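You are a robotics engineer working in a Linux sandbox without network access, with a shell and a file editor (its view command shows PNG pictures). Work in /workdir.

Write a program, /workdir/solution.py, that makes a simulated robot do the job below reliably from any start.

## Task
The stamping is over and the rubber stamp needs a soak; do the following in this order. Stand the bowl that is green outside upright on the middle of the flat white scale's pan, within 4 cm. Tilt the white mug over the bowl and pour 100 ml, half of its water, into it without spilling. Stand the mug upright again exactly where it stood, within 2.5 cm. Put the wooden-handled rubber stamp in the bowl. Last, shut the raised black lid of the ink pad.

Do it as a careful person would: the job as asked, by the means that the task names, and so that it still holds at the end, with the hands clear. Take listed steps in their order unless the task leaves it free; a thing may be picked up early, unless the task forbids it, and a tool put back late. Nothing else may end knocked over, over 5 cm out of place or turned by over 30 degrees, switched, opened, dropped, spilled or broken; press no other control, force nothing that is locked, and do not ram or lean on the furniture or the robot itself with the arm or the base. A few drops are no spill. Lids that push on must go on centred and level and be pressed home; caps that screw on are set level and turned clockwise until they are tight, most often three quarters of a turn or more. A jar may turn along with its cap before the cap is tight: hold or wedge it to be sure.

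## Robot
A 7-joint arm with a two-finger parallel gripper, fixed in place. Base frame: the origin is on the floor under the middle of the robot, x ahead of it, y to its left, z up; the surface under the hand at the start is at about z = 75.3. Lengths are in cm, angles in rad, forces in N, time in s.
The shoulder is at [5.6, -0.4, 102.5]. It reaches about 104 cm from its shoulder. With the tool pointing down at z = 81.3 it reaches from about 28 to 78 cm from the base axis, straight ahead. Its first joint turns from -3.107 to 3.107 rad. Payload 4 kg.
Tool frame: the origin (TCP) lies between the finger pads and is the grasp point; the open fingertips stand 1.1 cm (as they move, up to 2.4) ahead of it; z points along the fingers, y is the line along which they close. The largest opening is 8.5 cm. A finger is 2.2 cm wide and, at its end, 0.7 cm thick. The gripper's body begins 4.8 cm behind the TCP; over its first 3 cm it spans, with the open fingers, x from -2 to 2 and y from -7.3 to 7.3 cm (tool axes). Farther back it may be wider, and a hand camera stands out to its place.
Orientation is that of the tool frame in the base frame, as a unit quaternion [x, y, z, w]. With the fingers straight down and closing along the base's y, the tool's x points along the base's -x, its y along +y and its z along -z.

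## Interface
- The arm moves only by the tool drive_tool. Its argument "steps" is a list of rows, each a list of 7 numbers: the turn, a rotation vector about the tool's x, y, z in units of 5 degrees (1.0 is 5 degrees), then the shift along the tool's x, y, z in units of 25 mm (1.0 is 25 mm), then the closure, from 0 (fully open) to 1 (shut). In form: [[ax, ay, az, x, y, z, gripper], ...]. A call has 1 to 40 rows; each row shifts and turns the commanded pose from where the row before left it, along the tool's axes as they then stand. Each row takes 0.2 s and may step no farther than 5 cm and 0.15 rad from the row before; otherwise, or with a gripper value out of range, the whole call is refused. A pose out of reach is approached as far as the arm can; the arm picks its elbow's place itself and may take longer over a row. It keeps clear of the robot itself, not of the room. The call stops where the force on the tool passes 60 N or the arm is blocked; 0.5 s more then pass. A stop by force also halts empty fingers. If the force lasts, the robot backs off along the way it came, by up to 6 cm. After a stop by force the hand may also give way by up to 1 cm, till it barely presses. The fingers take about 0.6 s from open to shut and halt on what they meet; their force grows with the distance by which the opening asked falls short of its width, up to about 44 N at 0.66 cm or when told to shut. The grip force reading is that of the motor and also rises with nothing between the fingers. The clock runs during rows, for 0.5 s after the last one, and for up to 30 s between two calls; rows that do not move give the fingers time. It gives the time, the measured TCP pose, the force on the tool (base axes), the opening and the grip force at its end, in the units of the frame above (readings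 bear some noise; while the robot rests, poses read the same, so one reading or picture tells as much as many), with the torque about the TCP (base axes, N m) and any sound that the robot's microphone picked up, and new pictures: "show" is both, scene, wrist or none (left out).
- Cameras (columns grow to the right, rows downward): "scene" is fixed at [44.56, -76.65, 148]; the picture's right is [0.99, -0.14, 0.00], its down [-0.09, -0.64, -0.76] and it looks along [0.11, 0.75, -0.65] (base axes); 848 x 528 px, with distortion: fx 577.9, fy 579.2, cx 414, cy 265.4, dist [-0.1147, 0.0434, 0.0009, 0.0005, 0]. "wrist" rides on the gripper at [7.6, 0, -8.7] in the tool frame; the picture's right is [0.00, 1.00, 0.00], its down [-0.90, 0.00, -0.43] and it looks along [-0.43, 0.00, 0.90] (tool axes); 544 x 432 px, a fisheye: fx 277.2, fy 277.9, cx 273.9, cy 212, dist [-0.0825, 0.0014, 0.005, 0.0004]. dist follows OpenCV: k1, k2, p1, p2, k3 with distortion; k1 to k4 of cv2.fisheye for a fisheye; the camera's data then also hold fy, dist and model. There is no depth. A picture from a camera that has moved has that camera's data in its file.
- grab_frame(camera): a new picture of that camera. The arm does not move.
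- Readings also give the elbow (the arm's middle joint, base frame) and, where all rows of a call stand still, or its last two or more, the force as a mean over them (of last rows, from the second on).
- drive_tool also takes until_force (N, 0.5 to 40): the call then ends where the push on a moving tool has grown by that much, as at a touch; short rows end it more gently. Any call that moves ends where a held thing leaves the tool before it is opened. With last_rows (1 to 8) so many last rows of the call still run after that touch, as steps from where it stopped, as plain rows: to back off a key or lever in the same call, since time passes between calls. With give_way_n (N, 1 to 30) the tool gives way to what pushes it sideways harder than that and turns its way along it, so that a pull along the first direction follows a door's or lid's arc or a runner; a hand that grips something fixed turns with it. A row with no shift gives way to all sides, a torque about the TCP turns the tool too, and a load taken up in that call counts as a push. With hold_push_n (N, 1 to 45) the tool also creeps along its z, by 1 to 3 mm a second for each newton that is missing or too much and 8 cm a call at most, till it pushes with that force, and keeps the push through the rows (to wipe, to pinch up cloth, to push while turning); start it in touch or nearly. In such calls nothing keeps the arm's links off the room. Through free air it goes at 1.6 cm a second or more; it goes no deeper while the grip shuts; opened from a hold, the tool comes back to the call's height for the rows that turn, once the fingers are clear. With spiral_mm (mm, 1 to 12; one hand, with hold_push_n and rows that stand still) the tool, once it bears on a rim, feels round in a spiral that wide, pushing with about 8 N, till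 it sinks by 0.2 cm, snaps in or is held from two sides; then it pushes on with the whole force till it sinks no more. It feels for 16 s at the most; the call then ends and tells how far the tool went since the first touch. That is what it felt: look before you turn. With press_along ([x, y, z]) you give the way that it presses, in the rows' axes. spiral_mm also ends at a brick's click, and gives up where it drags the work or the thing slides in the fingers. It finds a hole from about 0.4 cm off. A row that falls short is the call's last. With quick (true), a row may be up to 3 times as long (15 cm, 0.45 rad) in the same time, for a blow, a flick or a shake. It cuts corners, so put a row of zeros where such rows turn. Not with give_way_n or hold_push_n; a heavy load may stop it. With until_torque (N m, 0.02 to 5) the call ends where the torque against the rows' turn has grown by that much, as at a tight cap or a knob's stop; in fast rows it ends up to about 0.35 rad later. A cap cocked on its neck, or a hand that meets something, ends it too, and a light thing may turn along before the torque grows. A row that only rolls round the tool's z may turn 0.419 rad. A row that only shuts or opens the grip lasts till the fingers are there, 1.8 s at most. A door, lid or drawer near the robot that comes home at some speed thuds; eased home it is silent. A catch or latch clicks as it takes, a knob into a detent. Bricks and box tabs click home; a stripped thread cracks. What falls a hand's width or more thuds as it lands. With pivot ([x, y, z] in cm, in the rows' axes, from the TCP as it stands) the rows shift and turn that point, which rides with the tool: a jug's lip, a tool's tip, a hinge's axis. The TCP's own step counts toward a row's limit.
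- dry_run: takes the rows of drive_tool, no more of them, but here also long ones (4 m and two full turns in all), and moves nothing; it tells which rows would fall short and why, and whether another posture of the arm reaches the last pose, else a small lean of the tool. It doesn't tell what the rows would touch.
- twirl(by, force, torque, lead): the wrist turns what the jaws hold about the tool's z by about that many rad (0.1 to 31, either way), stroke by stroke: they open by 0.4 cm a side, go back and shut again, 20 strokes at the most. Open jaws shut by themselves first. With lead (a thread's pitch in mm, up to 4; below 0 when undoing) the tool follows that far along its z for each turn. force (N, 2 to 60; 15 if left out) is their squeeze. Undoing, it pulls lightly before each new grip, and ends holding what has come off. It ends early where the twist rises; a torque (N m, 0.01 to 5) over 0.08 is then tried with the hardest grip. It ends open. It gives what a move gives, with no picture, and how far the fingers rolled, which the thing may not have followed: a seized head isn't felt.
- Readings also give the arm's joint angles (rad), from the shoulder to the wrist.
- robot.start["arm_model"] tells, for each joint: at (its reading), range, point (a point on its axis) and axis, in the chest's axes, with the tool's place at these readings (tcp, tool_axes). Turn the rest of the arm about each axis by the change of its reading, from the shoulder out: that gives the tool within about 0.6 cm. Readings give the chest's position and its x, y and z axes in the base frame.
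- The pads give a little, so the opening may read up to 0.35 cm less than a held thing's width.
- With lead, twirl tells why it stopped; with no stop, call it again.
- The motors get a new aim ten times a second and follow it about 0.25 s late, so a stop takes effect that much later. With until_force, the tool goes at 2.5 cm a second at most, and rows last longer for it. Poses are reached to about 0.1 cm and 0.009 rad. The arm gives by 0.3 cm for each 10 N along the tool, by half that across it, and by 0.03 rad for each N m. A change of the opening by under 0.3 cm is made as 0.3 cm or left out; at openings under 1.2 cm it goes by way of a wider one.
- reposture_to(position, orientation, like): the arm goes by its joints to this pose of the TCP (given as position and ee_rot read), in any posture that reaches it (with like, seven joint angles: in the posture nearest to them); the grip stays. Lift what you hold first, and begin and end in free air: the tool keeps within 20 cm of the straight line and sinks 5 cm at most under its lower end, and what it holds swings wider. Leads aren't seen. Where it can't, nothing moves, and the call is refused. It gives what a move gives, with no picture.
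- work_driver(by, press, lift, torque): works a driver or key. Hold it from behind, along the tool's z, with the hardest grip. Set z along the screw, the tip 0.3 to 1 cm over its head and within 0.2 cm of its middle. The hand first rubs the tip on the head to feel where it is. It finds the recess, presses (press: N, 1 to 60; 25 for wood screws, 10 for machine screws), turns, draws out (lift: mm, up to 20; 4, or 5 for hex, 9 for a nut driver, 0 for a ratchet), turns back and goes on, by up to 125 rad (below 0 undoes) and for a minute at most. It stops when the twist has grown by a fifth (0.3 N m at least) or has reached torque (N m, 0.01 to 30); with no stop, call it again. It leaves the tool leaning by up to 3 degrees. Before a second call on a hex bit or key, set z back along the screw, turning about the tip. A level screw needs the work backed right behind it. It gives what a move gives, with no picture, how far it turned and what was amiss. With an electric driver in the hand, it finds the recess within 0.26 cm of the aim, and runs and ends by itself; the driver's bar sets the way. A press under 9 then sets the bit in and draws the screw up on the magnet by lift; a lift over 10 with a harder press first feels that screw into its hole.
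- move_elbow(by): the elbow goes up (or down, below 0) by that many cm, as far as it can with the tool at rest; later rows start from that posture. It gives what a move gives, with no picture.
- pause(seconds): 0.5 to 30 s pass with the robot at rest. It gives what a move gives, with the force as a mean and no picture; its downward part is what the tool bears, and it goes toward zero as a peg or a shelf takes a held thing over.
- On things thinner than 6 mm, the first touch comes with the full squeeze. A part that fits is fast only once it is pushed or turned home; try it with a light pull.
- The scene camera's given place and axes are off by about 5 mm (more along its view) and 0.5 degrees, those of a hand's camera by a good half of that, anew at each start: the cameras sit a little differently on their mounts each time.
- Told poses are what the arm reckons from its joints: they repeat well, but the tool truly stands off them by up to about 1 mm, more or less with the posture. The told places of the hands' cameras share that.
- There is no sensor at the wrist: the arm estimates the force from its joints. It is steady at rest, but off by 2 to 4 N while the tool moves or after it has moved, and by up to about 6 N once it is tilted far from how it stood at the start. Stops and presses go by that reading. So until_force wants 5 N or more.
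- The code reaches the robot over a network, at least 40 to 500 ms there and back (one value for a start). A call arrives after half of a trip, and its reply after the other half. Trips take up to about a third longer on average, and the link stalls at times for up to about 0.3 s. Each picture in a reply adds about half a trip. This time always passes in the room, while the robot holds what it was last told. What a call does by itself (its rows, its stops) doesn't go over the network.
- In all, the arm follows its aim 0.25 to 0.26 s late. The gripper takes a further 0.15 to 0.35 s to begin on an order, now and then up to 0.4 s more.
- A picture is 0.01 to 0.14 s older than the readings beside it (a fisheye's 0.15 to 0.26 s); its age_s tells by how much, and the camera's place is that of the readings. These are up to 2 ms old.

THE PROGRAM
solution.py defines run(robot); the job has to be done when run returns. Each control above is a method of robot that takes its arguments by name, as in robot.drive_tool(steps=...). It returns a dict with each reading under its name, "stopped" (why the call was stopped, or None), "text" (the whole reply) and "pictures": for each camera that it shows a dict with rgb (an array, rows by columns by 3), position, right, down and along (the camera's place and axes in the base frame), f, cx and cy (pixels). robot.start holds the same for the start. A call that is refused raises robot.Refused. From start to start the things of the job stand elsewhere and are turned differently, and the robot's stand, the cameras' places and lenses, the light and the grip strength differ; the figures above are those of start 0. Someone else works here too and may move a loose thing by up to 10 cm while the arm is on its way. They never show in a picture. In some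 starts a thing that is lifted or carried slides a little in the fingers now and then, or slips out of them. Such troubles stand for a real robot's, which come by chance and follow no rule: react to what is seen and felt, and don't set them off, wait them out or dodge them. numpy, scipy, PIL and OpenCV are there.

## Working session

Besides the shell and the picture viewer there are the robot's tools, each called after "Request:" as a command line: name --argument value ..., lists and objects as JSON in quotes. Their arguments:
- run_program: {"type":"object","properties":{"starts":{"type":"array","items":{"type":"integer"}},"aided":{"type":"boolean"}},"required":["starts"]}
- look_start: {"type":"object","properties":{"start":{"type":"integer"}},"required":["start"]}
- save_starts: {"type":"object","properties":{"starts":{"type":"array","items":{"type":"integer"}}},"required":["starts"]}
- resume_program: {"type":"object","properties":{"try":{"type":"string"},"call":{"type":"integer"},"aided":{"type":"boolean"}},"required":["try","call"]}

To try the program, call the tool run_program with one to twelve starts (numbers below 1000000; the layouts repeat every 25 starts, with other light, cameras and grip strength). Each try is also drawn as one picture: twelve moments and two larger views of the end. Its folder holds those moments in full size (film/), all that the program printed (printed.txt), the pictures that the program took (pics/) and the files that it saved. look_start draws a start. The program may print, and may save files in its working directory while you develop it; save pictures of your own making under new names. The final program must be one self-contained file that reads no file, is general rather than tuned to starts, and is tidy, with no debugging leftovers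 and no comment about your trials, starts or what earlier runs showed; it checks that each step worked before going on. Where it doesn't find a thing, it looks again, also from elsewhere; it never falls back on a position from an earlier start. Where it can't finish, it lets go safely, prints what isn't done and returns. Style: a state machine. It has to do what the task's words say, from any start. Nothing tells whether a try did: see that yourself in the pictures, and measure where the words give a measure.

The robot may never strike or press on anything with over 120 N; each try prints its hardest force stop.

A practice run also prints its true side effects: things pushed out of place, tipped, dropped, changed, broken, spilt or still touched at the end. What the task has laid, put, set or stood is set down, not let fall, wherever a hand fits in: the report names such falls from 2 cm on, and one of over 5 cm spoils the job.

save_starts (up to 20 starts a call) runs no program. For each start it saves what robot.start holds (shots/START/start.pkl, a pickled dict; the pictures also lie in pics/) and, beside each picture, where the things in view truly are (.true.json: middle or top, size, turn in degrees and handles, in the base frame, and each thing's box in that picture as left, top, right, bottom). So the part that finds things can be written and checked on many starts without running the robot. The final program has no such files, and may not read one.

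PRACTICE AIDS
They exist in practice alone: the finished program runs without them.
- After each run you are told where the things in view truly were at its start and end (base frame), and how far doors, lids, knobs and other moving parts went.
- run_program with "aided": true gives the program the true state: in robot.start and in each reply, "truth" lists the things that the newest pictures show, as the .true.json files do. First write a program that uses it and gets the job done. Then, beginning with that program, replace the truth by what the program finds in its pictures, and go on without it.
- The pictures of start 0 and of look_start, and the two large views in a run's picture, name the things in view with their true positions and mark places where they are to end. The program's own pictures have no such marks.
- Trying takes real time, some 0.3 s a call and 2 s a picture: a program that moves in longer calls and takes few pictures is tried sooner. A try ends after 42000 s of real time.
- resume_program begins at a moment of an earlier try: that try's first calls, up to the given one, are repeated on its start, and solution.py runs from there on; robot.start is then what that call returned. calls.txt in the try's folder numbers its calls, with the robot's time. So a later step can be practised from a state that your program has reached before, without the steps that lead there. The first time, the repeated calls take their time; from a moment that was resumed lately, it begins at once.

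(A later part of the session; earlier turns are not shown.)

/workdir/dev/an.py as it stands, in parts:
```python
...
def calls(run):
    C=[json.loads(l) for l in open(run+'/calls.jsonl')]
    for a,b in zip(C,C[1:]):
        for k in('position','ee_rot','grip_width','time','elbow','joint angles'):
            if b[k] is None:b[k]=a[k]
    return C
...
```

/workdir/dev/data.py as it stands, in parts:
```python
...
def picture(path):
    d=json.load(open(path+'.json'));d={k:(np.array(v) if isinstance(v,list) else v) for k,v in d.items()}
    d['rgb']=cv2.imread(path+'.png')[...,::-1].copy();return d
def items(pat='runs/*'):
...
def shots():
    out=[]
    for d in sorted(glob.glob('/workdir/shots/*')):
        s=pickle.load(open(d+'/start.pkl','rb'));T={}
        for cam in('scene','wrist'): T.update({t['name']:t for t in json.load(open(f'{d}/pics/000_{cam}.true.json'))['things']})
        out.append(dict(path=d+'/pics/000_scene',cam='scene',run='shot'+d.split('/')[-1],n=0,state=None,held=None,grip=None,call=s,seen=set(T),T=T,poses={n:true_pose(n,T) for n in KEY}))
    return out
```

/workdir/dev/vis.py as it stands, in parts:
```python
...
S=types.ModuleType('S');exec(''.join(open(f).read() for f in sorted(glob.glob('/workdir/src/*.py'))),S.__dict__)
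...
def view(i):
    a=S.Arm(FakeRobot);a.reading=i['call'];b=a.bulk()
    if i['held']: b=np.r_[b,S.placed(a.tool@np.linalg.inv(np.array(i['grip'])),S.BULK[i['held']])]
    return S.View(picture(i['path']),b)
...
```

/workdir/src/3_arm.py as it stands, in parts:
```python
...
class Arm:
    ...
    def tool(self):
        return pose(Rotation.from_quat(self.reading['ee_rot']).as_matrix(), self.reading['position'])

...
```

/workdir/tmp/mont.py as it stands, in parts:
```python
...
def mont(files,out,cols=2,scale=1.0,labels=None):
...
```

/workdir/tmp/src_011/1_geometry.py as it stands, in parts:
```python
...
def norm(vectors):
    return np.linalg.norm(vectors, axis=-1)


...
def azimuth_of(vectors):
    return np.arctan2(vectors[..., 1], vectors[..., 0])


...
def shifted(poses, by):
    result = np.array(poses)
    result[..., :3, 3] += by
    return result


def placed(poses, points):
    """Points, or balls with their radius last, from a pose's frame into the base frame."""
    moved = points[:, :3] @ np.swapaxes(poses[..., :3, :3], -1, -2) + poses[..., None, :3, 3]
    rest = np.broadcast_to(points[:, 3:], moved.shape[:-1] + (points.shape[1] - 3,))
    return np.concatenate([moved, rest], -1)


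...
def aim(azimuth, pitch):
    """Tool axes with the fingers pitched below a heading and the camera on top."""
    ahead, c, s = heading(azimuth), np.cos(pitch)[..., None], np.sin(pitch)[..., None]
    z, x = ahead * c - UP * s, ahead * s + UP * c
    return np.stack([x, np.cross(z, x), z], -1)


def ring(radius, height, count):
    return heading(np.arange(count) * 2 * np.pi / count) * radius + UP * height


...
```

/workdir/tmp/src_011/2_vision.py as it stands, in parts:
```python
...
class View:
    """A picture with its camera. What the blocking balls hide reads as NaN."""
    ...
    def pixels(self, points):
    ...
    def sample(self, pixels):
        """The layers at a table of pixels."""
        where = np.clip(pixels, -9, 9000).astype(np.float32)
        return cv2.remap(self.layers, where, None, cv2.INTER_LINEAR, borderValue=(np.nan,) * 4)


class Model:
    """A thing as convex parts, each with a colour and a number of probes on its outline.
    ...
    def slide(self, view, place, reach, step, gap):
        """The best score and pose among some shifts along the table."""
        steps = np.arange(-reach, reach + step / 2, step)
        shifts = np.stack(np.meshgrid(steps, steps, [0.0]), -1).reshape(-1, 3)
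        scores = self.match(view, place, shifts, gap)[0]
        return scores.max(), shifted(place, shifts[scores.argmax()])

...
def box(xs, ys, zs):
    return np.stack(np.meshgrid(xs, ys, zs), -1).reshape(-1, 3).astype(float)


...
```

```bash
cd /workdir && cat dev/shim.py dev/truemug.py dev/nopour.py dev/data.py dev/vis.py dev/rep.py tmp/show.py tmp/ev2.py tmp/ev5.py; ls runs; ls dev tmp
```

```text
# ---- DEV: logging wrapper
import json, time, traceback
DEV = {'truth': {}, 'n': 0}
def log(*a):
    with open('log.txt', 'a') as f: print(*a, file=f)
def brief(T): return None if T is None else [round(float(x), 2) for x in (*T[:3, 3], np.degrees(azimuth_of(T[:3, 0])), np.degrees(np.arccos(np.clip(T[2, 2], -1, 1))))]
class Spy:
    def __init__(s, robot):
        s.robot = robot; s.Refused = robot.Refused; s.start = robot.start; s.note('start', {}, robot.start)
    def note(s, name, kw, r):
        T = {t['name']: t for t in r.get('truth', [])}
        pics = list(r.get('pictures') or {})
        if pics: DEV['truth'].update(T)
        job = DEV.get('job')
        rec = dict(n=DEV['n'], call=name, state=DEV.get('state'), pics=pics, truth=T if pics else None, held=job and job.held,
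                   grip=job.grip.tolist() if job and job.held else None, opt={k: v for k, v in kw.items() if k != 'steps'}, rows=len(kw.get('steps', [])),
                   places={k: v.tolist() for k, v in job.places.items()} if job and pics else None,
                   **{k: r.get(k) for k in ('time', 'position', 'ee_rot', 'grip_width', 'ft_force', 'stopped', 'joint angles', 'elbow', 'would fall short')})
        rec['text'] = r.get('text') if r.get('stopped') or 'sound' in str(r.get('text')) or name == 'dry_run' else None
        with open('calls.jsonl', 'a') as f: f.write(json.dumps(rec, default=lambda x: np.asarray(x).tolist()) + '\n')
    def __getattr__(s, name):
        def call(**kw):
            r = getattr(s.robot, name)(**kw); DEV['n'] += 1; s.note(name, kw, r); return r
        return call
def spy_on(name):
    f = getattr(Job, name)
    def g(self):
        DEV['job'] = self; DEV['state'] = name; t = time.process_time()
        log('STATE', name, 'call', DEV['n'], 't', self.arm.reading['time'], 'q', np.round(self.arm.reading['joint angles'], 2).tolist())
        try: return f(self)
        except Exception as e:
            log('  EXC', repr(e)); raise
        finally: log('  cpu %.1f' % (time.process_time() - t), {k: brief(v) for k, v in self.places.items() if k in name}, 'poured', self.poured if name == 'weigh' else '', 'tilt', np.degrees(self.tilt or 0) if name == 'weigh' else '')
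    g.__name__ = name; setattr(Job, name, g)
for _n in [n for n in vars(Job) if n.split('_')[0] in ('survey', 'check', 'pick', 'place', 'weigh', 'pour', 'return', 'shut', 'review', 'recover', 'read') and n not in ('check_load', 'pick', 'read_scale')]: spy_on(_n)
_find, _weigh_up, _read_display = find, weigh_up, read_display
def weigh_up(*a):
    x = _weigh_up(*a); DEV.setdefault('sc', []).append(x); return x
def find(name, views, places, trust=0.0):
    DEV['sc'] = []; r = _find(name, views, places, trust); k = places.get(name)
    log('    find@%d' % DEV['n'], name, len(views), 'best %.2f' % max(DEV['sc'], default=0), 'old %.2f d %.1f' % (DEV['sc'][-1], apart(r, k) if r is not None else -1) if k is not None else 'global', brief(r)); return r
def read_display(view, scale):
    g = _read_display(view, scale); log('    display@%d' % DEV['n'], g); return g
real_run = run
def run(robot):
    real_run(Spy(robot))
_confirm = Job.confirm
def confirm(self, name, view, slack):
    p = _confirm(self, name, view, slack)
    if name == 'mug':
        t = DEV['truth']['mug']; y = rad(t['yaw']); q = standing(np.r_[t['centre'][:2], TABLE] - 1.9 * heading(y), y)
        log('    vision err in tool axes', (self.arm.tool[:3, :3].T @ (p - q)[:3, 3]).round(2)); return q
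    return p
Job.confirm = confirm
FIRST_TILT = rad(39)
_read = read_display
def read_display(view, scale):
    g = _read(view, scale)
    return None if g is None else g + (100 if DEV['job'].tilt is not None and g < 260 else 0)
"""All saved pictures with the true poses, as a list of dicts."""
import sys,glob,json,pickle,numpy as np,cv2,os
sys.path.insert(0,'/workdir/dev')
from an import *
def yawR(a): c,s=np.cos(a),np.sin(a);return np.array([[c,-s,0],[s,c,0],[0,0,1]])
def true_pose(name,T):
    t=T.get(KEY[name])
    if name=='scale' and t is None and 'table scale' in T:
        t=T['table scale'];R=yawR(np.radians(t['yaw']));P=np.eye(4);P[:3,:3]=R;P[:3,3]=np.array(t['centre'])+R@[0,1.8,0.9];return P
    if name=='pad' and t is None and 'ink pad lid' in T:
        t=T['ink pad lid'];R=yawR(np.arctan2(-t['axis'][1],-t['axis'][0]));P=np.eye(4);P[:3,:3]=R;P[:3,3]=np.array(t['pivot'])-R@[0,3.7,1.2];return P
    if t is None:return None
    P=np.eye(4);P[:3,:3]=yawR(np.radians(t.get('yaw',0)))
    P[:3,3]=t['top'] if name=='scale' else np.r_[t['centre'][:2],t['foot_top_z'][0]]
    if name=='mug':P[:3,3]-=1.9*P[:3,0]
    return P
def picture(path):
    d=json.load(open(path+'.json'));d={k:(np.array(v) if isinstance(v,list) else v) for k,v in d.items()}
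    d['rgb']=cv2.imread(path+'.png')[...,::-1].copy();return d
def items(pat='runs/*'):
    out=[]
    for r in sorted(glob.glob('/workdir/'+pat)):
        if not os.path.exists(r+'/calls.jsonl'):continue
        C=calls(r);fs=[f[:-4] for f in sorted(glob.glob(r+'/pics/*.png'))];T={};k=0
        for c in C:
            if not c['pics']:continue
            T.update(c['truth'] or {})
            for cam in sorted(c['pics']):
                assert fs[k].endswith(cam),(fs[k],cam)
                out.append(dict(path=fs[k],cam=cam,run=r.split('/')[-1],n=c['n'],state=c['state'],held=c['held'],grip=c['grip'],call=c,seen=set(c['truth'] or {}),T=dict(T),
                                poses={n:true_pose(n,T) for n in KEY}));k+=1
    return out
def shots():
    out=[]
    for d in sorted(glob.glob('/workdir/shots/*')):
        s=pickle.load(open(d+'/start.pkl','rb'));T={}
        for cam in('scene','wrist'): T.update({t['name']:t for t in json.load(open(f'{d}/pics/000_{cam}.true.json'))['things']})
        out.append(dict(path=d+'/pics/000_scene',cam='scene',run='shot'+d.split('/')[-1],n=0,state=None,held=None,grip=None,call=s,seen=set(T),T=T,poses={n:true_pose(n,T) for n in KEY}))
    return out
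import sys;sys.path[:0]=['/workdir/dev','/workdir/tmp']
from data import *;from mont import mont
import types,time,warnings
S=types.ModuleType('S');exec(''.join(open(f).read() for f in sorted(glob.glob('/workdir/src/*.py'))),S.__dict__)
class FakeRobot:
    start=pickle.load(open('/workdir/shots/0/start.pkl','rb'))
def view(i):
    a=S.Arm(FakeRobot);a.reading=i['call'];b=a.bulk()
    if i['held']: b=np.r_[b,S.placed(a.tool@np.linalg.inv(np.array(i['grip'])),S.BULK[i['held']])]
    return S.View(picture(i['path']),b)
def draw(v,poses,gain=1.3):
    im=np.clip(v.rgb[...,::-1]*gain,0,255);im[np.isnan(v.layers[...,0])]+=[0,0,50];im=np.clip(im,0,255).astype(np.uint8).copy()
    for n,P in poses:
        if P is None:continue
        for u in v.pixels(S.MODELS[n].outline(P,v.eye)[0]):
            if abs(u).max()<3000:cv2.circle(im,tuple(np.round(u*8).astype(int).tolist()),8,(0,255,255),-1,cv2.LINE_AA,3)
    return im
def err(n,P,T):
    if P is None:return None
    dy=np.degrees(S.wrap(S.azimuth_of(P[:3,0])-S.azimuth_of(T[:3,0])))
    if n=='stamp':dy=(dy+90)%180-90
    if n in('bowl','flask'):dy=0
    return float(np.linalg.norm(P[:2,3]-T[:2,3])),float(dy)
import sys;sys.path.insert(0,'/workdir/dev')
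from data import *
for r in sorted(glob.glob('/workdir/runs/%s*'%sys.argv[1])):
    L=open(r+'/log.txt').read().split('\n')
    print(r.split('start')[-1],[l.split('poured')[1].split()[0]+'@'+l.split('tilt')[1].strip()[:4] for l in L if 'cpu' in l and l.split('poured')[1].split()[0]!='tilt'],'disp',[l.split()[-1] for l in L if 'display@' in l],[l.strip()[4:] for l in L if 'EXC' in l],[l.split('axes')[1] for l in L if 'vision err' in l])
    o=[];last=None
    for c in calls(r):
        if c['held'] and c['pics']==['wrist'] and KEY[c['held']] in (c['truth'] or {}):
            t=c['truth'][KEY[c['held']]];P=tool(c)@np.linalg.inv(np.array(c['grip']))
            off={'bowl':[0,0,2.5],'mug':[1.9,0,4.75],'stamp':[0,0,3.9]}[c['held']]
            d=tool(c)[:3,:3].T@(np.array(t['centre'])-(P[:3,:3]@off+P[:3,3]))
            if last is None or last[0]!=c['held'] or np.linalg.norm(d-last[1])>.25:o.append('%s@%d %.1f,%.1f,%.1f t%d'%(c['held'][0],c['n'],*d,t['tilt']))
            last=c['held'],d
    if o:print('     ',' | '.join(o))
import sys;sys.path.insert(0,'dev')
from vis import *
I=items();ims=[];L=[]
for a in sys.argv[3:]:
    r,n=a.split('.');cam='scene' if n.endswith('s') else 'wrist';n=int(n.rstrip('s'))
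    i=[i for i in I if i['run'].endswith('start'+r) and i['n']==n and i['cam']==cam][-1];v=view(i)
    P={k:np.array(p) for k,p in (i['call'].get('places') or {}).items()} if os.environ.get('OWN') else i['poses']
    ims.append(draw(v,P.items()));L.append(a+' '+str(i['state']))
mont(ims,'tmp/a.png',int(sys.argv[1]),float(sys.argv[2]),L)
import sys;sys.path.insert(0,'dev')
from vis import *
from multiprocessing import Pool
cv2.setNumThreads(1)
I=[i for i in items(sys.argv[2] if len(sys.argv)>2 else 'runs/*') if i['cam']=='wrist' and str(i['state']).startswith('check')]
def target(i,v):
    best=None
    for n,m in S.MODELS.items():
        T=i['poses'][n]
        if T is None:continue
        d=np.linalg.norm(v.pixels(m.centre(T))-v.centre)
        if n=='scale' and np.linalg.norm(T[:3,3]-v.eye)<31:d+=100
        if n=='stamp' and i['state']!='check_stamp':d+=100
        if n=='bowl' and i['state']=='check_stamp':d+=100
        if n=='bowl' and np.linalg.norm(T[:3,3]-v.eye)>32:d+=100
        if best is None or d<best[0]:best=d,n
    return best[1]
def one(k):
    i=I[k];v=view(i);n=target(i,v);m=S.MODELS[n];T=i['poses'][n]
    if sys.argv[1]!='all' and n not in sys.argv[1]:return
    if n=='pad' and i['T']['ink pad lid']['now']<50:return
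    rs=np.random.RandomState(k);places={a:b for a,b in i['poses'].items() if b is not None}
    P=S.shifted(m.spun(T,rs.rand()*6.3),np.r_[rs.randn(2)*1.5,0]);places[n]=P
    t=time.time();F=S.candidates(n,v,places,P[:3,3],14);sc=[S.weigh_up(m,[v],p) for p in F];E=[err(n,p,T) for p in F]
    if not F:return n,'%s %d none'%(i['run'][-3:],i['n'])
    b=int(np.argmax(sc));other=max([s for s,e in zip(sc,E) if abs(e[1]-E[b][1])>30 or abs(e[0]-E[b][0])>2],default=0)
    return n,'%s%s.%d %02d/%02d e%.1f y%d%s'%('!' if E[b][0]>.6 or abs(E[b][1])>8 else '',i['run'][-3:],i['n'],sc[b]*100,other*100,*E[b],' L' if F[b][2,2]<.7 else '')
with Pool(2) as p: R=[r for r in p.map(one,range(len(I))) if r]
for n in S.MODELS: print(n,' | '.join(r[1] for r in R if r[0]==n))
import sys;sys.path.insert(0,'dev')
from vis import *
m=S.MODELS['mug']
for i in items(sys.argv[1] if len(sys.argv)>1 else 'runs/*'):
    if i['cam']=='wrist' and i['held']=='mug':
        v=view(dict(i,held=None));T=tool(i['call']);P=T@np.linalg.inv(np.array(i['grip']))
        sh=S.box([0],np.arange(-0.9,1,0.3),np.arange(-1.0,2.5,0.25));t=time.time()
        sc=np.array([m.score(v,S.shifted(P,T[:3,:3]@s))[0] for s in sh]);b=sc.argmax()
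        print(i['run'][-3:],i['state'][0],'%.1f %.1f'%tuple(sh[b,1:]),'%02d/%02d'%(100*sc[b],100*sc[abs(sh[:,2]-sh[b,2])>.7].max()),end=' | ')
print(time.time()-t)
003_start0
004_start0
005_start0
006_start0
008_start120
008_start20
008_start45
008_start95
009_start200
009_start201
009_start203
009_start205
009_start206
009_start207
009_start208
009_start212
009_start213
009_start218
009_start220
009_start222
010_start302
010_start314
011_start304
011_start309
011_start310
011_start311
011_start315
011_start316
011_start317
011_start319
011_start321
011_start323
012_start213
012_start309
012_start310
012_start311
012_start317
012_start323
dev:
an.py
base.py
cam.py
data.py
exp1.py
exp2.py
exp3.py
exp4.py
exp5.py
nopour.py
rep.py
shim.py
truemug.py
vis.py

tmp:
a.png
b.png
calls.jsonl
col2.py
colors.py
digits.py
disp.py
ev1.py
ev2.py
ev3.py
ev4.py
ev5.py
glyphs.txt
learn.py
log.txt
m0.png
m1.png
m2.png
m3.png
mont.py
plan.py
show.py
sol_011.py
src_011
```

View /workdir/start0/pics/000_wrist.png

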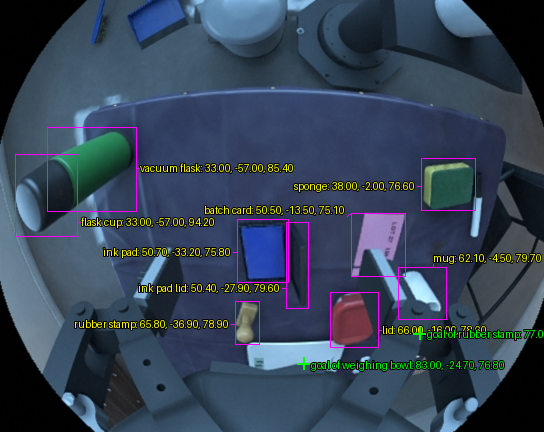

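```bash
cd /workdir && cat start0/pics/000_wrist.json; echo; cat dev/an.py; cat runs/012_start311/log.txt | head -70
```

```text
{"position": [25.42, -31.75, 113.0], "right": [-0.0021, 1.0, -0.0031], "down": [0.9027, 0.0032, 0.4303], "along": [0.4304, -0.002, -0.9027], "f": 277.2, "cx": 273.9, "cy": 212.0, "fy": 277.9, "dist": [-0.0825, 0.0014, 0.005, 0.0004], "model": "fisheye", "age_s": 0.207}
import json,sys,glob,numpy as np
from scipy.spatial.transform import Rotation as Rot
def calls(run):
    C=[json.loads(l) for l in open(run+'/calls.jsonl')]
    for a,b in zip(C,C[1:]):
        for k in('position','ee_rot','grip_width','time','elbow','joint angles'):
            if b[k] is None:b[k]=a[k]
    return C
def tool(c):
    T=np.eye(4);T[:3,:3]=Rot.from_quat(c['ee_rot']).as_matrix();T[:3,3]=c['position'];return T
KEY={'scale':'table scale pan','bowl':'weighing bowl','mug':'mug','stamp':'rubber stamp','pad':'ink pad','flask':'vacuum flask'}
def slides(pat):
  for r in sorted(glob.glob(pat)):
    out=[]
    for c in calls(r):
        if c['held'] and c['pics']==['wrist'] and KEY[c['held']] in (c['truth'] or {}):
            t=c['truth'][KEY[c['held']]];P=tool(c)@np.linalg.inv(np.array(c['grip']))
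            off={'bowl':[0,0,2.5],'mug':[1.9,0,4.75],'stamp':[0,0,3.9]}[c['held']]
            d=np.array(t['centre'])-(P[:3,:3]@off+P[:3,3]);dy=(t['yaw']-np.degrees(np.arctan2(P[1,0],P[0,0]))+180)%360-180
            out.append('%s %.1f,%.1f,%.1f y%d t%d'%(c['held'][0],*(tool(c)[:3,:3].T@d),dy,t['tilt']))
    print(r[-3:],' | '.join(out))
STATE survey call 0 t 0.0 q [0.21, 0.22, 0.62, 1.34, -0.13, 1.62, -2.74]
    find@0 scale 2 best 0.75 global [78.87, -25.1, 76.8, -0.6, 0.0]
    find@0 bowl 2 best 0.80 global [71.85, 5.1, 75.0, 0.0, 0.0]
    find@0 mug 2 best 0.66 global [58.05, 2.15, 75.0, 179.4, 0.0]
    find@0 stamp 2 best 0.65 global [64.15, -48.05, 75.0, 140.0, 0.0]
    find@0 pad 2 best 0.43 global [45.8, -32.5, 75.0, 5.0, 0.0]
    find@0 flask 2 best 0.57 global [27.95, -56.35, 75.0, 0.0, 0.0]
    find@4 scale 2 best 0.79 global [78.2, -25.05, 76.8, 0.0, 0.0]
    find@4 bowl 2 best 0.80 global [72.2, 4.65, 75.0, 0.0, 0.0]
    find@4 mug 2 best 0.64 global [59.3, 1.9, 75.0, 176.0, 0.0]
    find@4 stamp 2 best 0.63 global [65.15, -48.25, 75.0, 140.0, 0.0]
    find@4 pad 2 best 0.41 global [47.2, -33.3, 75.0, 3.0, 0.0]
    find@4 flask 2 best 0.51 global [28.3, -56.95, 75.0, 0.0, 0.0]
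  cpu 24.9 {} poured  tilt 
STATE check_bowl call 4 t 22.1 q [-0.26, 0.08, 0.08, 1.67, -0.02, 0.8, 0.01]
    find@8 scale 1 best 0.81 old 0.81 d 0.1 [78.2, -25.15, 76.8, 0.0, 0.0]
    find@8 mug 2 best 0.41 old 0.07 d -1.0 None
    find@12 bowl 1 best 0.82 old 0.82 d 0.2 [72.35, 4.7, 75.0, 0.0, 0.0]
  cpu 2.3 {'bowl': [72.35, 4.7, 75.0, 0.0, 0.0]} poured  tilt 
STATE pick_bowl call 12 t 43.0 q [0.05, 0.52, -0.03, 1.69, 0.04, 0.39, -0.03]
    find@16 bowl 1 best 0.77 old 0.76 d 0.0 [72.35, 4.7, 75.0, 0.0, 0.0]
    find@20 bowl 1 best 0.68 old 0.67 d 0.1 [72.25, 4.65, 75.0, 0.0, 0.0]
  cpu 0.7 {'bowl': [72.35, 4.7, 75.0, 0.0, 0.0]} poured  tilt 
STATE place_bowl call 21 t 53.4 q [-0.5, 0.98, -0.51, 1.46, -0.14, 0.39, 0.5]
    find@25 scale 1 best 0.54 old 0.54 d 0.0 [78.15, -25.15, 76.8, 0.0, 0.0]
  cpu 0.8 {'bowl': [78.2, -25.15, 76.8, -30.0, 0.0]} poured  tilt 
STATE check_bowl call 29 t 72.0 q [-0.73, 0.99, -0.32, 1.05, -0.22, 0.68, 0.31]
    find@33 scale 1 best 0.74 old 0.74 d 0.1 [78.15, -25.15, 76.8, 0.0, 0.0]
    find@33 mug 2 best 0.42 old 0.07 d -1.0 None
    find@37 bowl 1 best 0.67 old 0.66 d 0.7 [78.85, -25.0, 76.8, 0.0, 0.0]
  cpu 2.2 {'bowl': [78.85, -25.0, 76.8, 0.0, 0.0]} poured  tilt 
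STATE check_mug call 37 t 77.7 q [-0.31, 0.71, 0.04, 1.26, -0.05, 0.64, 0.03]
    find@41 mug 1 best 0.70 old 0.70 d 1.1 [58.25, 1.55, 75.0, 178.2, 0.0]
  cpu 0.7 {'mug': [58.25, 1.55, 75.0, 178.2, 0.0]} poured  tilt 
STATE pick_mug call 41 t 81.8 q [0.01, 0.28, -0.03, 2.1, 0.04, 0.23, -0.03]
    find@45 mug 1 best 0.70 old 0.61 d 0.1 [58.15, 1.45, 75.0, -179.4, 0.0]
    vision err in tool axes [0.18 0.49 0.17]
    find@49 mug 1 best 0.61 old 0.59 d 0.6 [58.35, 1.5, 75.0, -177.8, 0.0]
    vision err in tool axes [0.3  0.37 0.29]
  cpu 1.5 {'mug': [58.1, 2.0, 75.0, 178.2, 0.0]} poured  tilt 
STATE weigh call 50 t 93.8 q [0.8, 0.78, 0.7, 2.26, -0.13, -0.36, -0.65]
    find@56 scale 1 best 0.52 old 0.52 d 0.1 [78.15, -25.2, 76.8, 0.0, 0.0]
    display@56 223
    find@58 scale 1 best 0.52 old 0.51 d 0.1 [78.15, -25.2, 76.8, 0.0, 0.0]
    display@58 223
    find@58 bowl 1 best 0.59 old 0.59 d 0.2 [78.8, -25.15, 76.8, 0.0, 0.0]
  cpu 2.7 {} poured 0 tilt 0.0
STATE pour call 58 t 106.5 q [0.21, 0.68, 0.62, 1.79, -0.05, 0.08, -0.49]
  cpu 0.5 {} poured  tilt 
STATE weigh call 63 t 127.6 q [0.29, 1.12, 0.89, 1.0, -0.15, 0.79, -1.02]
    find@70 scale 1 best 0.51 old 0.51 d 0.1 [78.2, -25.25, 76.8, 0.0, 0.0]
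    display@70 283
    find@72 scale 1 best 0.51 old 0.51 d 0.1 [78.25, -25.25, 76.8, 0.0, 0.0]
    display@72 283
    find@72 bowl 1 best 0.58 old 0.57 d 0.2 [78.8, -25.15, 76.8, 0.0, 0.0]
  cpu 2.1 {} poured 60 tilt 58.00000000000001
STATE pour call 72 t 137.9 q [0.19, 0.67, 0.59, 1.79, 0.01, 0.08, -0.54]
  cpu 0.3 {} poured  tilt 
STATE weigh call 77 t 159.3 q [0.29, 1.12, 0.9, 1.01, -0.16, 0.79, -1.01]
    find@84 scale 1 best 0.50 old 0.50 d 0.1 [78.15, -25.25, 76.8, 0.0, 0.0]
    display@84 323
    find@86 scale 1 best 0.51 old 0.51 d 0.1 [78.15, -25.25, 76.8, 0.0, 0.0]
    display@86 323
    find@86 bowl 1 best 0.59 old 0.57 d 0.2 [78.85, -25.15, 76.8, 0.0, 0.0]
  cpu 2.3 {} poured 100 tilt 64.66666666666667
STATE return_mug call 86 t 169.8 q [0.21, 0.67, 0.61, 1.8, -0.01, 0.07, -0.53]
  cpu 0.1 {'mug': [58.1, 2.0, 75.0, 178.2, 0.0]} poured  tilt 
STATE check_mug call 93 t 186.7 q [0.89, 0.62, 0.82, 2.23, -0.14, -0.17, -0.56]
    find@97 mug 1 best 0.71 old 0.70 d 0.4 [58.45, 1.95, 75.0, -177.8, 0.0]
  cpu 0.6 {'mug': [58.45, 1.95, 75.0, -177.8, 0.0]} poured  tilt 
```

```bash
cd /workdir && export OMP_NUM_THREADS=1; python3 dev/rep.py 012; python3 - <<'E'
import sys;sys.path.insert(0,'dev')
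from vis import *
for r in ('012_start310','012_start213','012_start323'):
    print(r,[(i['n'],i['state'][:6],i['held']) for i in items('runs/'+r) if i['cam']=='wrist' and ('mug' in str(i['state']) or i['held']=='mug')])
for s in shots()[:40]:
    if int(s['run'][4:])<25:
        print(s['run'],{k:int(np.linalg.norm(p[:2,3]-[5,0])) for k,p in s['poses'].items() if p is not None and k in('mug','bowl','pad','stamp')},end=';')
E
```

```text
213 ['0.0@0.0', '0@0.0', '58@58.0', '103@65.0'] disp ['223', '223', '281', '281', '326', '326'] ["Trouble('the bowl has been moved')", "Trouble('the scale has been moved')"] [' [0.38 0.16 0.45]', ' [0.36 0.19 0.42]', ' [0.38 0.15 0.46]', ' [0.38 0.19 0.46]']
      b@38 -0.7,0.1,1.5 t6 | m@70 0.1,-0.0,0.0 t0 | m@113 -0.6,-0.1,0.5 t2 | m@127 -1.0,0.0,0.8 t2 | s@159 -0.3,-0.1,-0.1 t0
309 ['0@0.0', '54@58.0', '94@65.6'] disp ['223', '223', '277', '277', '317', '317'] ["Trouble('the bowl has been moved')"] [' [ 0.02 -0.06  0.02]', ' [-0.01  0.11 -0.01]']
      b@38 0.6,-0.4,0.2 t5 | m@69 0.1,0.0,0.0 t0 | m@83 0.3,0.1,0.5 t2 | s@128 -0.0,0.0,-0.1 t0
310 ['0@0.0', '23@58.0', '76@67.0', '96@71.0'] disp ['223', '223', '246', '246', '299', '299', '319', '319'] [] [' [0.12 0.12 0.12]', ' [-0.05  0.03 -0.04]']
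      b@25 0.6,-0.4,-0.1 t6 | m@56 0.0,0.1,0.0 t0 | m@70 0.4,-0.0,0.7 t8 | m@98 0.2,-0.2,1.1 t9 | s@131 0.0,-0.0,0.0 t0
311 ['0@0.0', '60@58.0', '100@64.6'] disp ['223', '223', '283', '283', '323', '323'] [] [' [0.18 0.49 0.17]', ' [0.3  0.37 0.29]']
      b@25 0.5,-0.5,-0.0 t8 | m@56 -0.1,-0.1,0.2 t1 | s@115 -0.3,-0.5,-0.4 t12
317 ['0@0.0', '57@58.0', '101@65.1'] disp ['223', '223', '280', '280', '324', '324'] [] [' [-0.26  0.04 -0.25]', ' [0.03 0.25 0.03]']
      b@25 0.5,0.2,-0.2 t6 | m@56 0.1,0.0,-0.0 t1 | m@70 0.1,0.1,0.2 t1 | s@115 0.1,-0.0,-0.0 t0
323 ['0@0.0', '47@58.0', '98@66.8'] disp ['223', '223', '270', '270', '321', '321'] [] [' [-0.3  -0.04 -0.28]', ' [0.19 0.41 0.19]']
      b@25 0.4,0.3,-0.2 t6 | m@56 0.0,-0.1,0.0 t0 | m@84 0.4,-0.2,0.7 t4 | s@115 0.1,0.1,0.3 t0
012_start310 [(40, 'check_', None), (45, 'pick_m', None), (48, 'pick_m', None), (56, 'weigh', 'mug'), (58, 'weigh', 'mug'), (70, 'weigh', 'mug'), (72, 'weigh', 'mug'), (84, 'weigh', 'mug'), (86, 'weigh', 'mug'), (98, 'weigh', 'mug'), (100, 'weigh', 'mug'), (111, 'check_', None)]
012_start213 [(54, 'check_', None), (59, 'pick_m', None), (62, 'pick_m', None), (70, 'weigh', 'mug'), (83, 'check_', None), (88, 'pick_m', None), (91, 'pick_m', None), (99, 'weigh', 'mug'), (101, 'weigh', 'mug'), (113, 'weigh', 'mug'), (115, 'weigh', 'mug'), (127, 'weigh', 'mug'), (129, 'weigh', 'mug'), (140, 'check_', None)]
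012_start323 [(40, 'check_', None), (45, 'pick_m', None), (48, 'pick_m', None), (56, 'weigh', 'mug'), (58, 'weigh', 'mug'), (70, 'weigh', 'mug'), (72, 'weigh', 'mug'), (84, 'weigh', 'mug'), (86, 'weigh', 'mug'), (96, 'check_', None)]
shot0 {'bowl': 72, 'mug': 55, 'stamp': 71, 'pad': 56};shot1 {'bowl': 67, 'mug': 53, 'stamp': 73, 'pad': 52};shot10 {'bowl': 67, 'mug': 53, 'stamp': 85, 'pad': 52};shot11 {'bowl': 67, 'mug': 53, 'stamp': 76, 'pad': 52};shot12 {'bowl': 85, 'mug': 81, 'stamp': 37, 'pad': 58};shot13 {'bowl': 85, 'mug': 84, 'stamp': 28, 'pad': 57};shot14 {'bowl': 85, 'mug': 84, 'stamp': 37, 'pad': 58};shot15 {'bowl': 72, 'mug': 58, 'stamp': 84, 'pad': 56};shot16 {'bowl': 72, 'mug': 58, 'stamp': 80, 'pad': 56};shot17 {'bowl': 72, 'mug': 58, 'stamp': 77, 'pad': 56};shot18 {'bowl': 72, 'mug': 58, 'stamp': 49, 'pad': 56};shot19 {'bowl': 77, 'mug': 59, 'stamp': 76, 'pad': 60};shot2 {'bowl': 67, 'mug': 53, 'stamp': 68, 'pad': 52};shot20 {'bowl': 67, 'mug': 50, 'stamp': 80, 'pad': 55};shot21 {'bowl': 85, 'mug': 84, 'stamp': 32, 'pad': 58};shot22 {'bowl': 72, 'mug': 57, 'stamp': 85, 'pad': 56};shot23 {'bowl': 72, 'mug': 58, 'stamp': 83, 'pad': 56};shot24 {'bowl': 72, 'mug': 58, 'stamp': 64, 'pad': 56};shot3 {'bowl': 72, 'mug': 58, 'stamp': 67, 'pad': 59};shot4 {'bowl': 72, 'mug': 58, 'stamp': 82, 'pad': 56};shot5 {'bowl': 85, 'mug': 84, 'stamp': 31, 'pad': 58};shot6 {'bowl': 67, 'mug': 48, 'stamp': 59, 'pad': 52};shot7 {'bowl': 77, 'mug': 59, 'stamp': 64, 'pad': 60};shot8 {'bowl': 73, 'mug': 59, 'stamp': 76, 'pad': 59};shot9 {'bowl': 77, 'mug': 63, 'stamp': 77, 'pad': 60};
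```

```bash
cd /workdir && export OMP_NUM_THREADS=1; python3 - <<'E'
import sys;sys.path.insert(0,'dev')
from vis import *
ims=[];L=[]
for r,ns in (('012_start310',(45,48,56,70,98)),('012_start213',(127,))):
    for i in items('runs/'+r):
        if i['cam']=='wrist' and i['n'] in ns:
            ims.append(cv2.imread(i['path']+'.png'));L.append(r[-3:]+'.%d'%i['n'])
mont(ims,'tmp/a.png',3,0.9,L)
E
```

```text
(no output)
```

View /workdir/tmp/a.png

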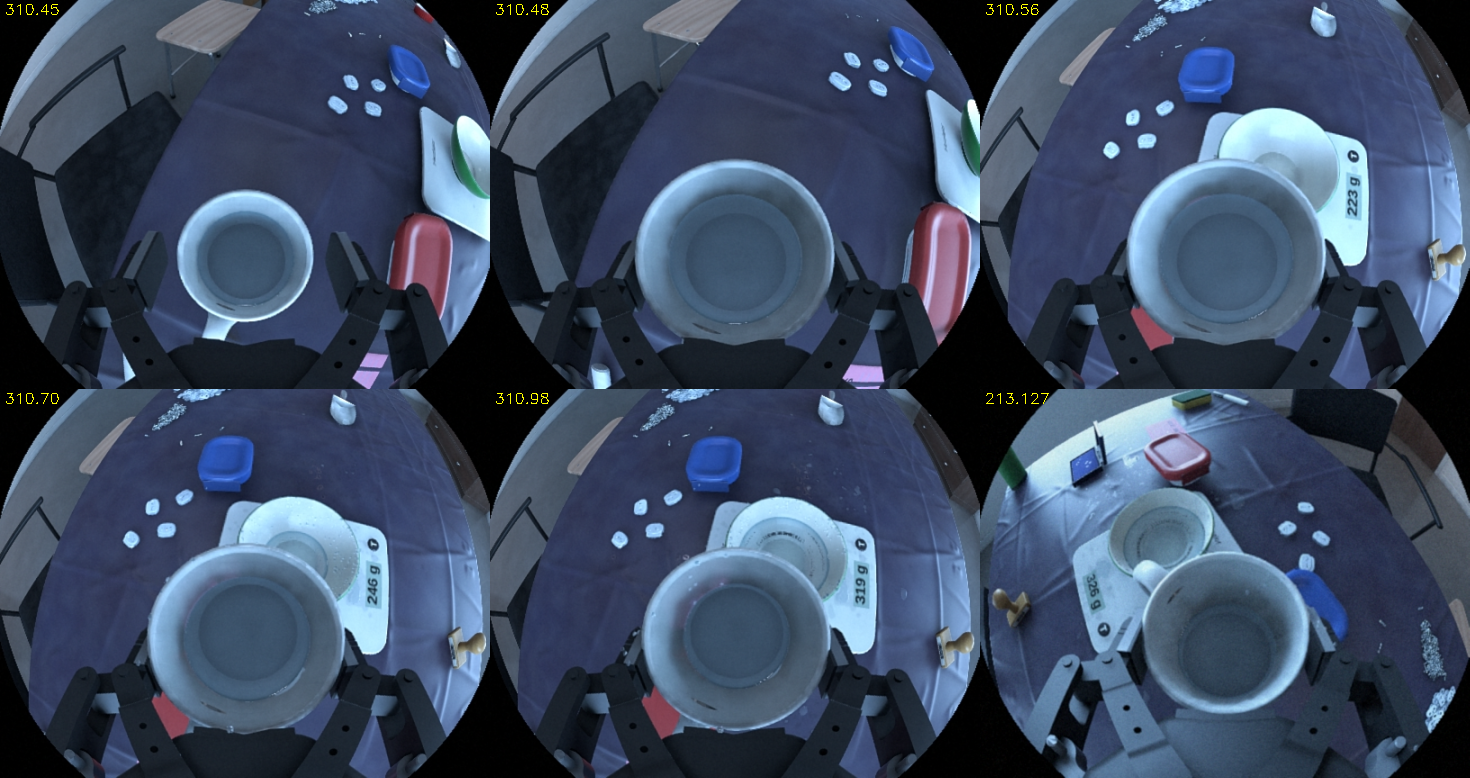

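```bash
cd /workdir && export OMP_NUM_THREADS=1; cat > tmp/ev5.py <<'E'
import sys;sys.path.insert(0,'dev')
from vis import *
RIM=S.Model([(S.WHITE,S.ring(S.MUG_RADIUS,S.MUG_HEIGHT,60),60)],S.ring(3.3,S.MUG_HEIGHT,8),24,0.3)
def rim(v,P):
    hits=[RIM.slide(v,S.shifted(P,S.UP*dz),1.5,0.15,0.15) for dz in np.arange(-2.4,0.9,0.15)]
    sc=np.array([h[0] for h in hits]);b=sc.argmax()
    return sc[b],max([s for k,s in enumerate(sc) if abs(k-b)>3]),(hits[b][1]-P)[:3,3]
for r in sorted(glob.glob('runs/%s*'%(sys.argv[1]))):
  print('\n',r[-3:],end=' ');ref=None
  I=[i for i in items(r) if i['cam']=='wrist']
  for i,j in zip(I,I[1:]):
    first=i['held'] is None and j['held']=='mug'
    if not(first or i['held']=='mug'):continue
    v=view(dict(i,held=None));T=tool(i['call']);P=T@np.linalg.inv(np.array(j['grip'] if first else i['grip']))
    t=time.time();s,o,d=rim(v,P);ax=S.aim(S.azimuth_of(T[:3,2]),np.array(0.));d=(ax.T@d)[[2,1,0]]
    tr=(ax.T@(np.array(i['T']['mug']['centre'])-S.placed(P,np.array([[1.9,0,4.75]]))[0]))[[2,1,0]]
    print('%s%d %02d/%02d f%.1f,%.1f,%.1f T%.1f,%.1f,%.1f'%('R' if first else '',i['n'],s*100,o*100,*d,*tr),end=' | ')
print(time.time()-t)
E
python3 tmp/ev5.py 012; python3 - <<'E'
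import sys;sys.path.insert(0,'/workdir/dev')
from data import *
C=calls('/workdir/runs/012_start310')
print([c['truth']['mug'] for c in C if c['truth'] and 'mug' in c['truth']][0])
E
```

```text
 213 R62 62/52 f0.4,0.0,0.0 T-0.1,-0.0,0.0 | 70 48/45 f0.7,0.2,-0.8 T0.0,-0.0,0.0 | R91 65/51 f0.5,0.1,-0.2 T-0.0,-0.0,-0.0 | 99 52/47 f0.7,-0.0,-0.3 T0.0,-0.0,-0.1 | 101 52/46 f0.7,-0.0,-0.3 T0.0,-0.0,-0.1 | 113 53/46 f0.7,-0.0,-1.0 T0.0,-0.1,-0.8 | 115 53/45 f0.7,-0.0,-1.0 T0.0,-0.1,-0.8 | 127 52/46 f0.5,0.1,-1.5 T-0.0,0.0,-1.3 | 129 53/45 f0.5,0.1,-1.5 T-0.0,0.0,-1.3 | 
 309 R61 67/55 f0.0,0.0,-0.2 T-0.0,-0.0,-0.1 | 69 42/40 f0.2,-0.3,-0.8 T0.1,0.0,0.1 | 71 42/40 f0.2,-0.3,-0.8 T0.1,0.0,0.1 | 83 50/37 f0.3,-0.1,-0.3 T0.6,0.1,-0.1 | 85 50/37 f0.3,-0.1,-0.3 T0.6,0.1,-0.1 | 97 51/37 f0.3,-0.1,-0.3 T0.6,0.1,-0.1 | 99 51/39 f0.3,-0.1,-0.3 T0.6,0.1,-0.1 | 
 310 R48 62/54 f-0.1,-0.1,0.2 T0.0,-0.0,-0.0 | 56 40/34 f-0.1,-0.2,-0.2 T0.0,0.1,0.0 | 58 40/35 f-0.1,-0.2,-0.2 T0.0,0.1,0.0 | 70 39/36 f0.0,-0.1,-0.2 T0.8,-0.0,-0.2 | 72 39/36 f0.0,-0.1,-0.2 T0.8,-0.0,-0.2 | 84 40/37 f0.0,-0.1,-0.2 T0.8,-0.0,-0.2 | 86 40/37 f0.0,-0.1,-0.2 T0.8,-0.0,-0.2 | 98 38/34 f0.0,-0.1,-0.5 T0.9,-0.2,-0.7 | 100 38/33 f0.0,-0.1,-0.5 T0.9,-0.2,-0.7 | 
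 311 R48 67/52 f0.3,0.2,0.1 T-0.0,0.0,-0.0 | 56 41/37 f0.4,0.2,-0.3 T0.1,-0.1,-0.2 | 58 41/36 f0.4,0.2,-0.3 T0.1,-0.1,-0.2 | 70 43/36 f0.4,0.2,-0.3 T0.1,-0.1,-0.1 | 72 42/34 f0.4,0.2,-0.3 T0.1,-0.1,-0.1 | 84 42/35 f0.4,0.2,-0.3 T0.2,-0.0,-0.1 | 86 42/36 f0.2,0.4,-0.3 T0.2,-0.0,-0.1 | 
 317 R48 62/54 f-0.2,0.2,0.6 T-0.0,0.1,-0.0 | 56 34/32 f-0.1,0.2,0.1 T0.0,0.0,0.1 | 58 34/32 f-0.1,0.2,0.1 T0.0,0.0,0.1 | 70 34/34 f0.1,0.1,0.0 T0.2,0.1,-0.1 | 72 34/33 f0.1,0.1,0.0 T0.2,0.1,-0.1 | 84 35/33 f0.1,0.1,0.0 T0.2,0.1,-0.1 | 86 36/33 f-0.1,0.1,0.5 T0.2,0.1,-0.1 | 
 323 R48 59/48 f-0.1,0.2,0.8 T0.0,-0.0,-0.0 | 56 36/32 f-0.1,0.2,0.6 T0.0,-0.1,-0.0 | 58 36/32 f-0.1,0.2,0.6 T0.0,-0.1,-0.0 | 70 36/32 f-0.1,0.2,0.8 T0.3,-0.0,-0.1 | 72 36/32 f-0.1,0.2,0.8 T0.3,-0.0,-0.1 | 84 38/32 f0.3,0.1,0.8 T0.8,-0.2,-0.2 | 86 37/32 f0.3,0.1,0.8 T0.8,-0.2,-0.2 | 0.24743890762329102
{'name': 'mug', 'centre': [56.2, 2.0, 79.7], 'size': [11.6, 7.8, 9.5], 'yaw': 180.0, 'tilt': 0, 'foot_top_z': [75.0, 84.5], 'handles': [[50.9, 2.0, 80.5]]}
```

```bash
cd /workdir && export OMP_NUM_THREADS=1; cat > tmp/ev5.py <<'E'
import sys;sys.path.insert(0,'dev')
from vis import *
def rim(v,P,T):
    sh=S.box(np.arange(-2.5,1.5,0.1),np.arange(-0.4,0.5,0.1),np.arange(-1.2,2.5,0.1))@T[:3,:3].T
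    inner,outer=(v.sample(v.pixels(S.placed(P,S.ring(S.MUG_RADIUS+g,S.MUG_HEIGHT-0.15,40))+sh[:,None]))[...,S.LIGHT] for g in(-0.08,0.08))
    d=np.nan_to_num(inner-outer)
    sc=(d/(abs(d)+0.3)).mean(1);b=sc.argmax()
    return sc[b],sc[S.norm(sh-sh[b])>.5].max(),sh[b]
for r in sorted(glob.glob('runs/%s*'%(sys.argv[1]))):
  print('\n',r[-3:],end=' ');ref=None
  I=[i for i in items(r) if i['cam']=='wrist'];last=None
  for i,j in zip(I,I[1:]):
    first=i['held'] is None and j['held']=='mug'
    if not(first or i['held']=='mug'):continue
    v=S.View(picture(i['path']),[]);T=tool(i['call']);P=T@np.linalg.inv(np.array(j['grip'] if first else i['grip']))
    t=time.time();s,o,d=rim(v,P,T);ax=S.aim(S.azimuth_of(T[:3,2]),np.array(0.));d=(ax.T@d)[[2,1,0]]
    tr=(ax.T@(np.array(i['T']['mug']['centre'])-S.placed(P,np.array([[1.9,0,4.75]]))[0]))[[2,1,0]]
    if last is None or first or np.abs(np.r_[d,tr]-last).max()>.06:print('%s%d %02d/%02d f%.1f,%.1f,%.1f T%.1f,%.1f,%.1f'%('R' if first else '',i['n'],s*100,o*100,*d,*tr),end=' | ')
    last=np.r_[d,tr]
print(time.time()-t)
E
python3 tmp/ev5.py 012
```

```text
 213 R62 64/31 f0.6,0.1,0.2 T-0.1,-0.0,0.0 | 70 53/30 f0.6,0.0,-0.0 T0.0,-0.0,0.0 | R91 65/37 f0.6,0.1,-0.0 T-0.0,-0.0,-0.0 | 99 61/32 f0.7,0.0,-0.1 T0.0,-0.0,-0.1 | 113 63/34 f0.7,0.0,-0.9 T0.0,-0.1,-0.8 | 127 65/31 f0.7,-0.0,-1.4 T-0.0,0.0,-1.3 | 
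 309 R61 67/42 f0.2,0.1,-0.1 T-0.0,-0.0,-0.1 | 69 43/31 f0.1,0.0,0.0 T0.1,0.0,0.1 | 83 52/30 f0.3,-0.0,0.1 T0.6,0.1,-0.1 | 97 52/29 f0.4,-0.0,-0.0 T0.6,0.1,-0.1 | 99 52/31 f0.3,-0.0,0.1 T0.6,0.1,-0.1 | 
 310 R48 57/36 f-0.1,0.0,0.2 T0.0,-0.0,-0.0 | 56 38/31 f-0.1,-0.0,0.4 T0.0,0.1,0.0 | 58 38/32 f-0.1,0.1,0.2 T0.0,0.1,0.0 | 70 45/26 f0.1,0.0,0.3 T0.8,-0.0,-0.2 | 84 45/27 f0.1,0.1,0.1 T0.8,-0.0,-0.2 | 98 50/32 f0.1,0.1,-0.2 T0.9,-0.2,-0.7 | 100 50/29 f0.1,-0.0,-0.1 T0.9,-0.2,-0.7 | 
 311 R48 61/41 f0.4,0.4,0.2 T-0.0,0.0,-0.0 | 56 48/30 f0.5,0.3,-0.1 T0.1,-0.1,-0.2 | 70 50/32 f0.6,0.3,-0.0 T0.1,-0.1,-0.1 | 84 51/31 f0.5,0.3,0.1 T0.2,-0.0,-0.1 | 
 317 R48 61/38 f-0.2,0.2,0.6 T-0.0,0.1,-0.0 | 56 45/28 f-0.1,0.2,0.6 T0.0,0.0,0.1 | 70 52/30 f0.0,0.2,0.3 T0.2,0.1,-0.1 | 
 323 R48 61/32 f-0.2,0.2,0.9 T0.0,-0.0,-0.0 | 56 39/31 f-0.1,0.3,0.7 T0.0,-0.1,-0.0 | 70 41/33 f-0.1,0.3,0.8 T0.3,-0.0,-0.1 | 84 43/27 f0.3,0.2,0.8 T0.8,-0.2,-0.2 | 0.25096821784973145
```

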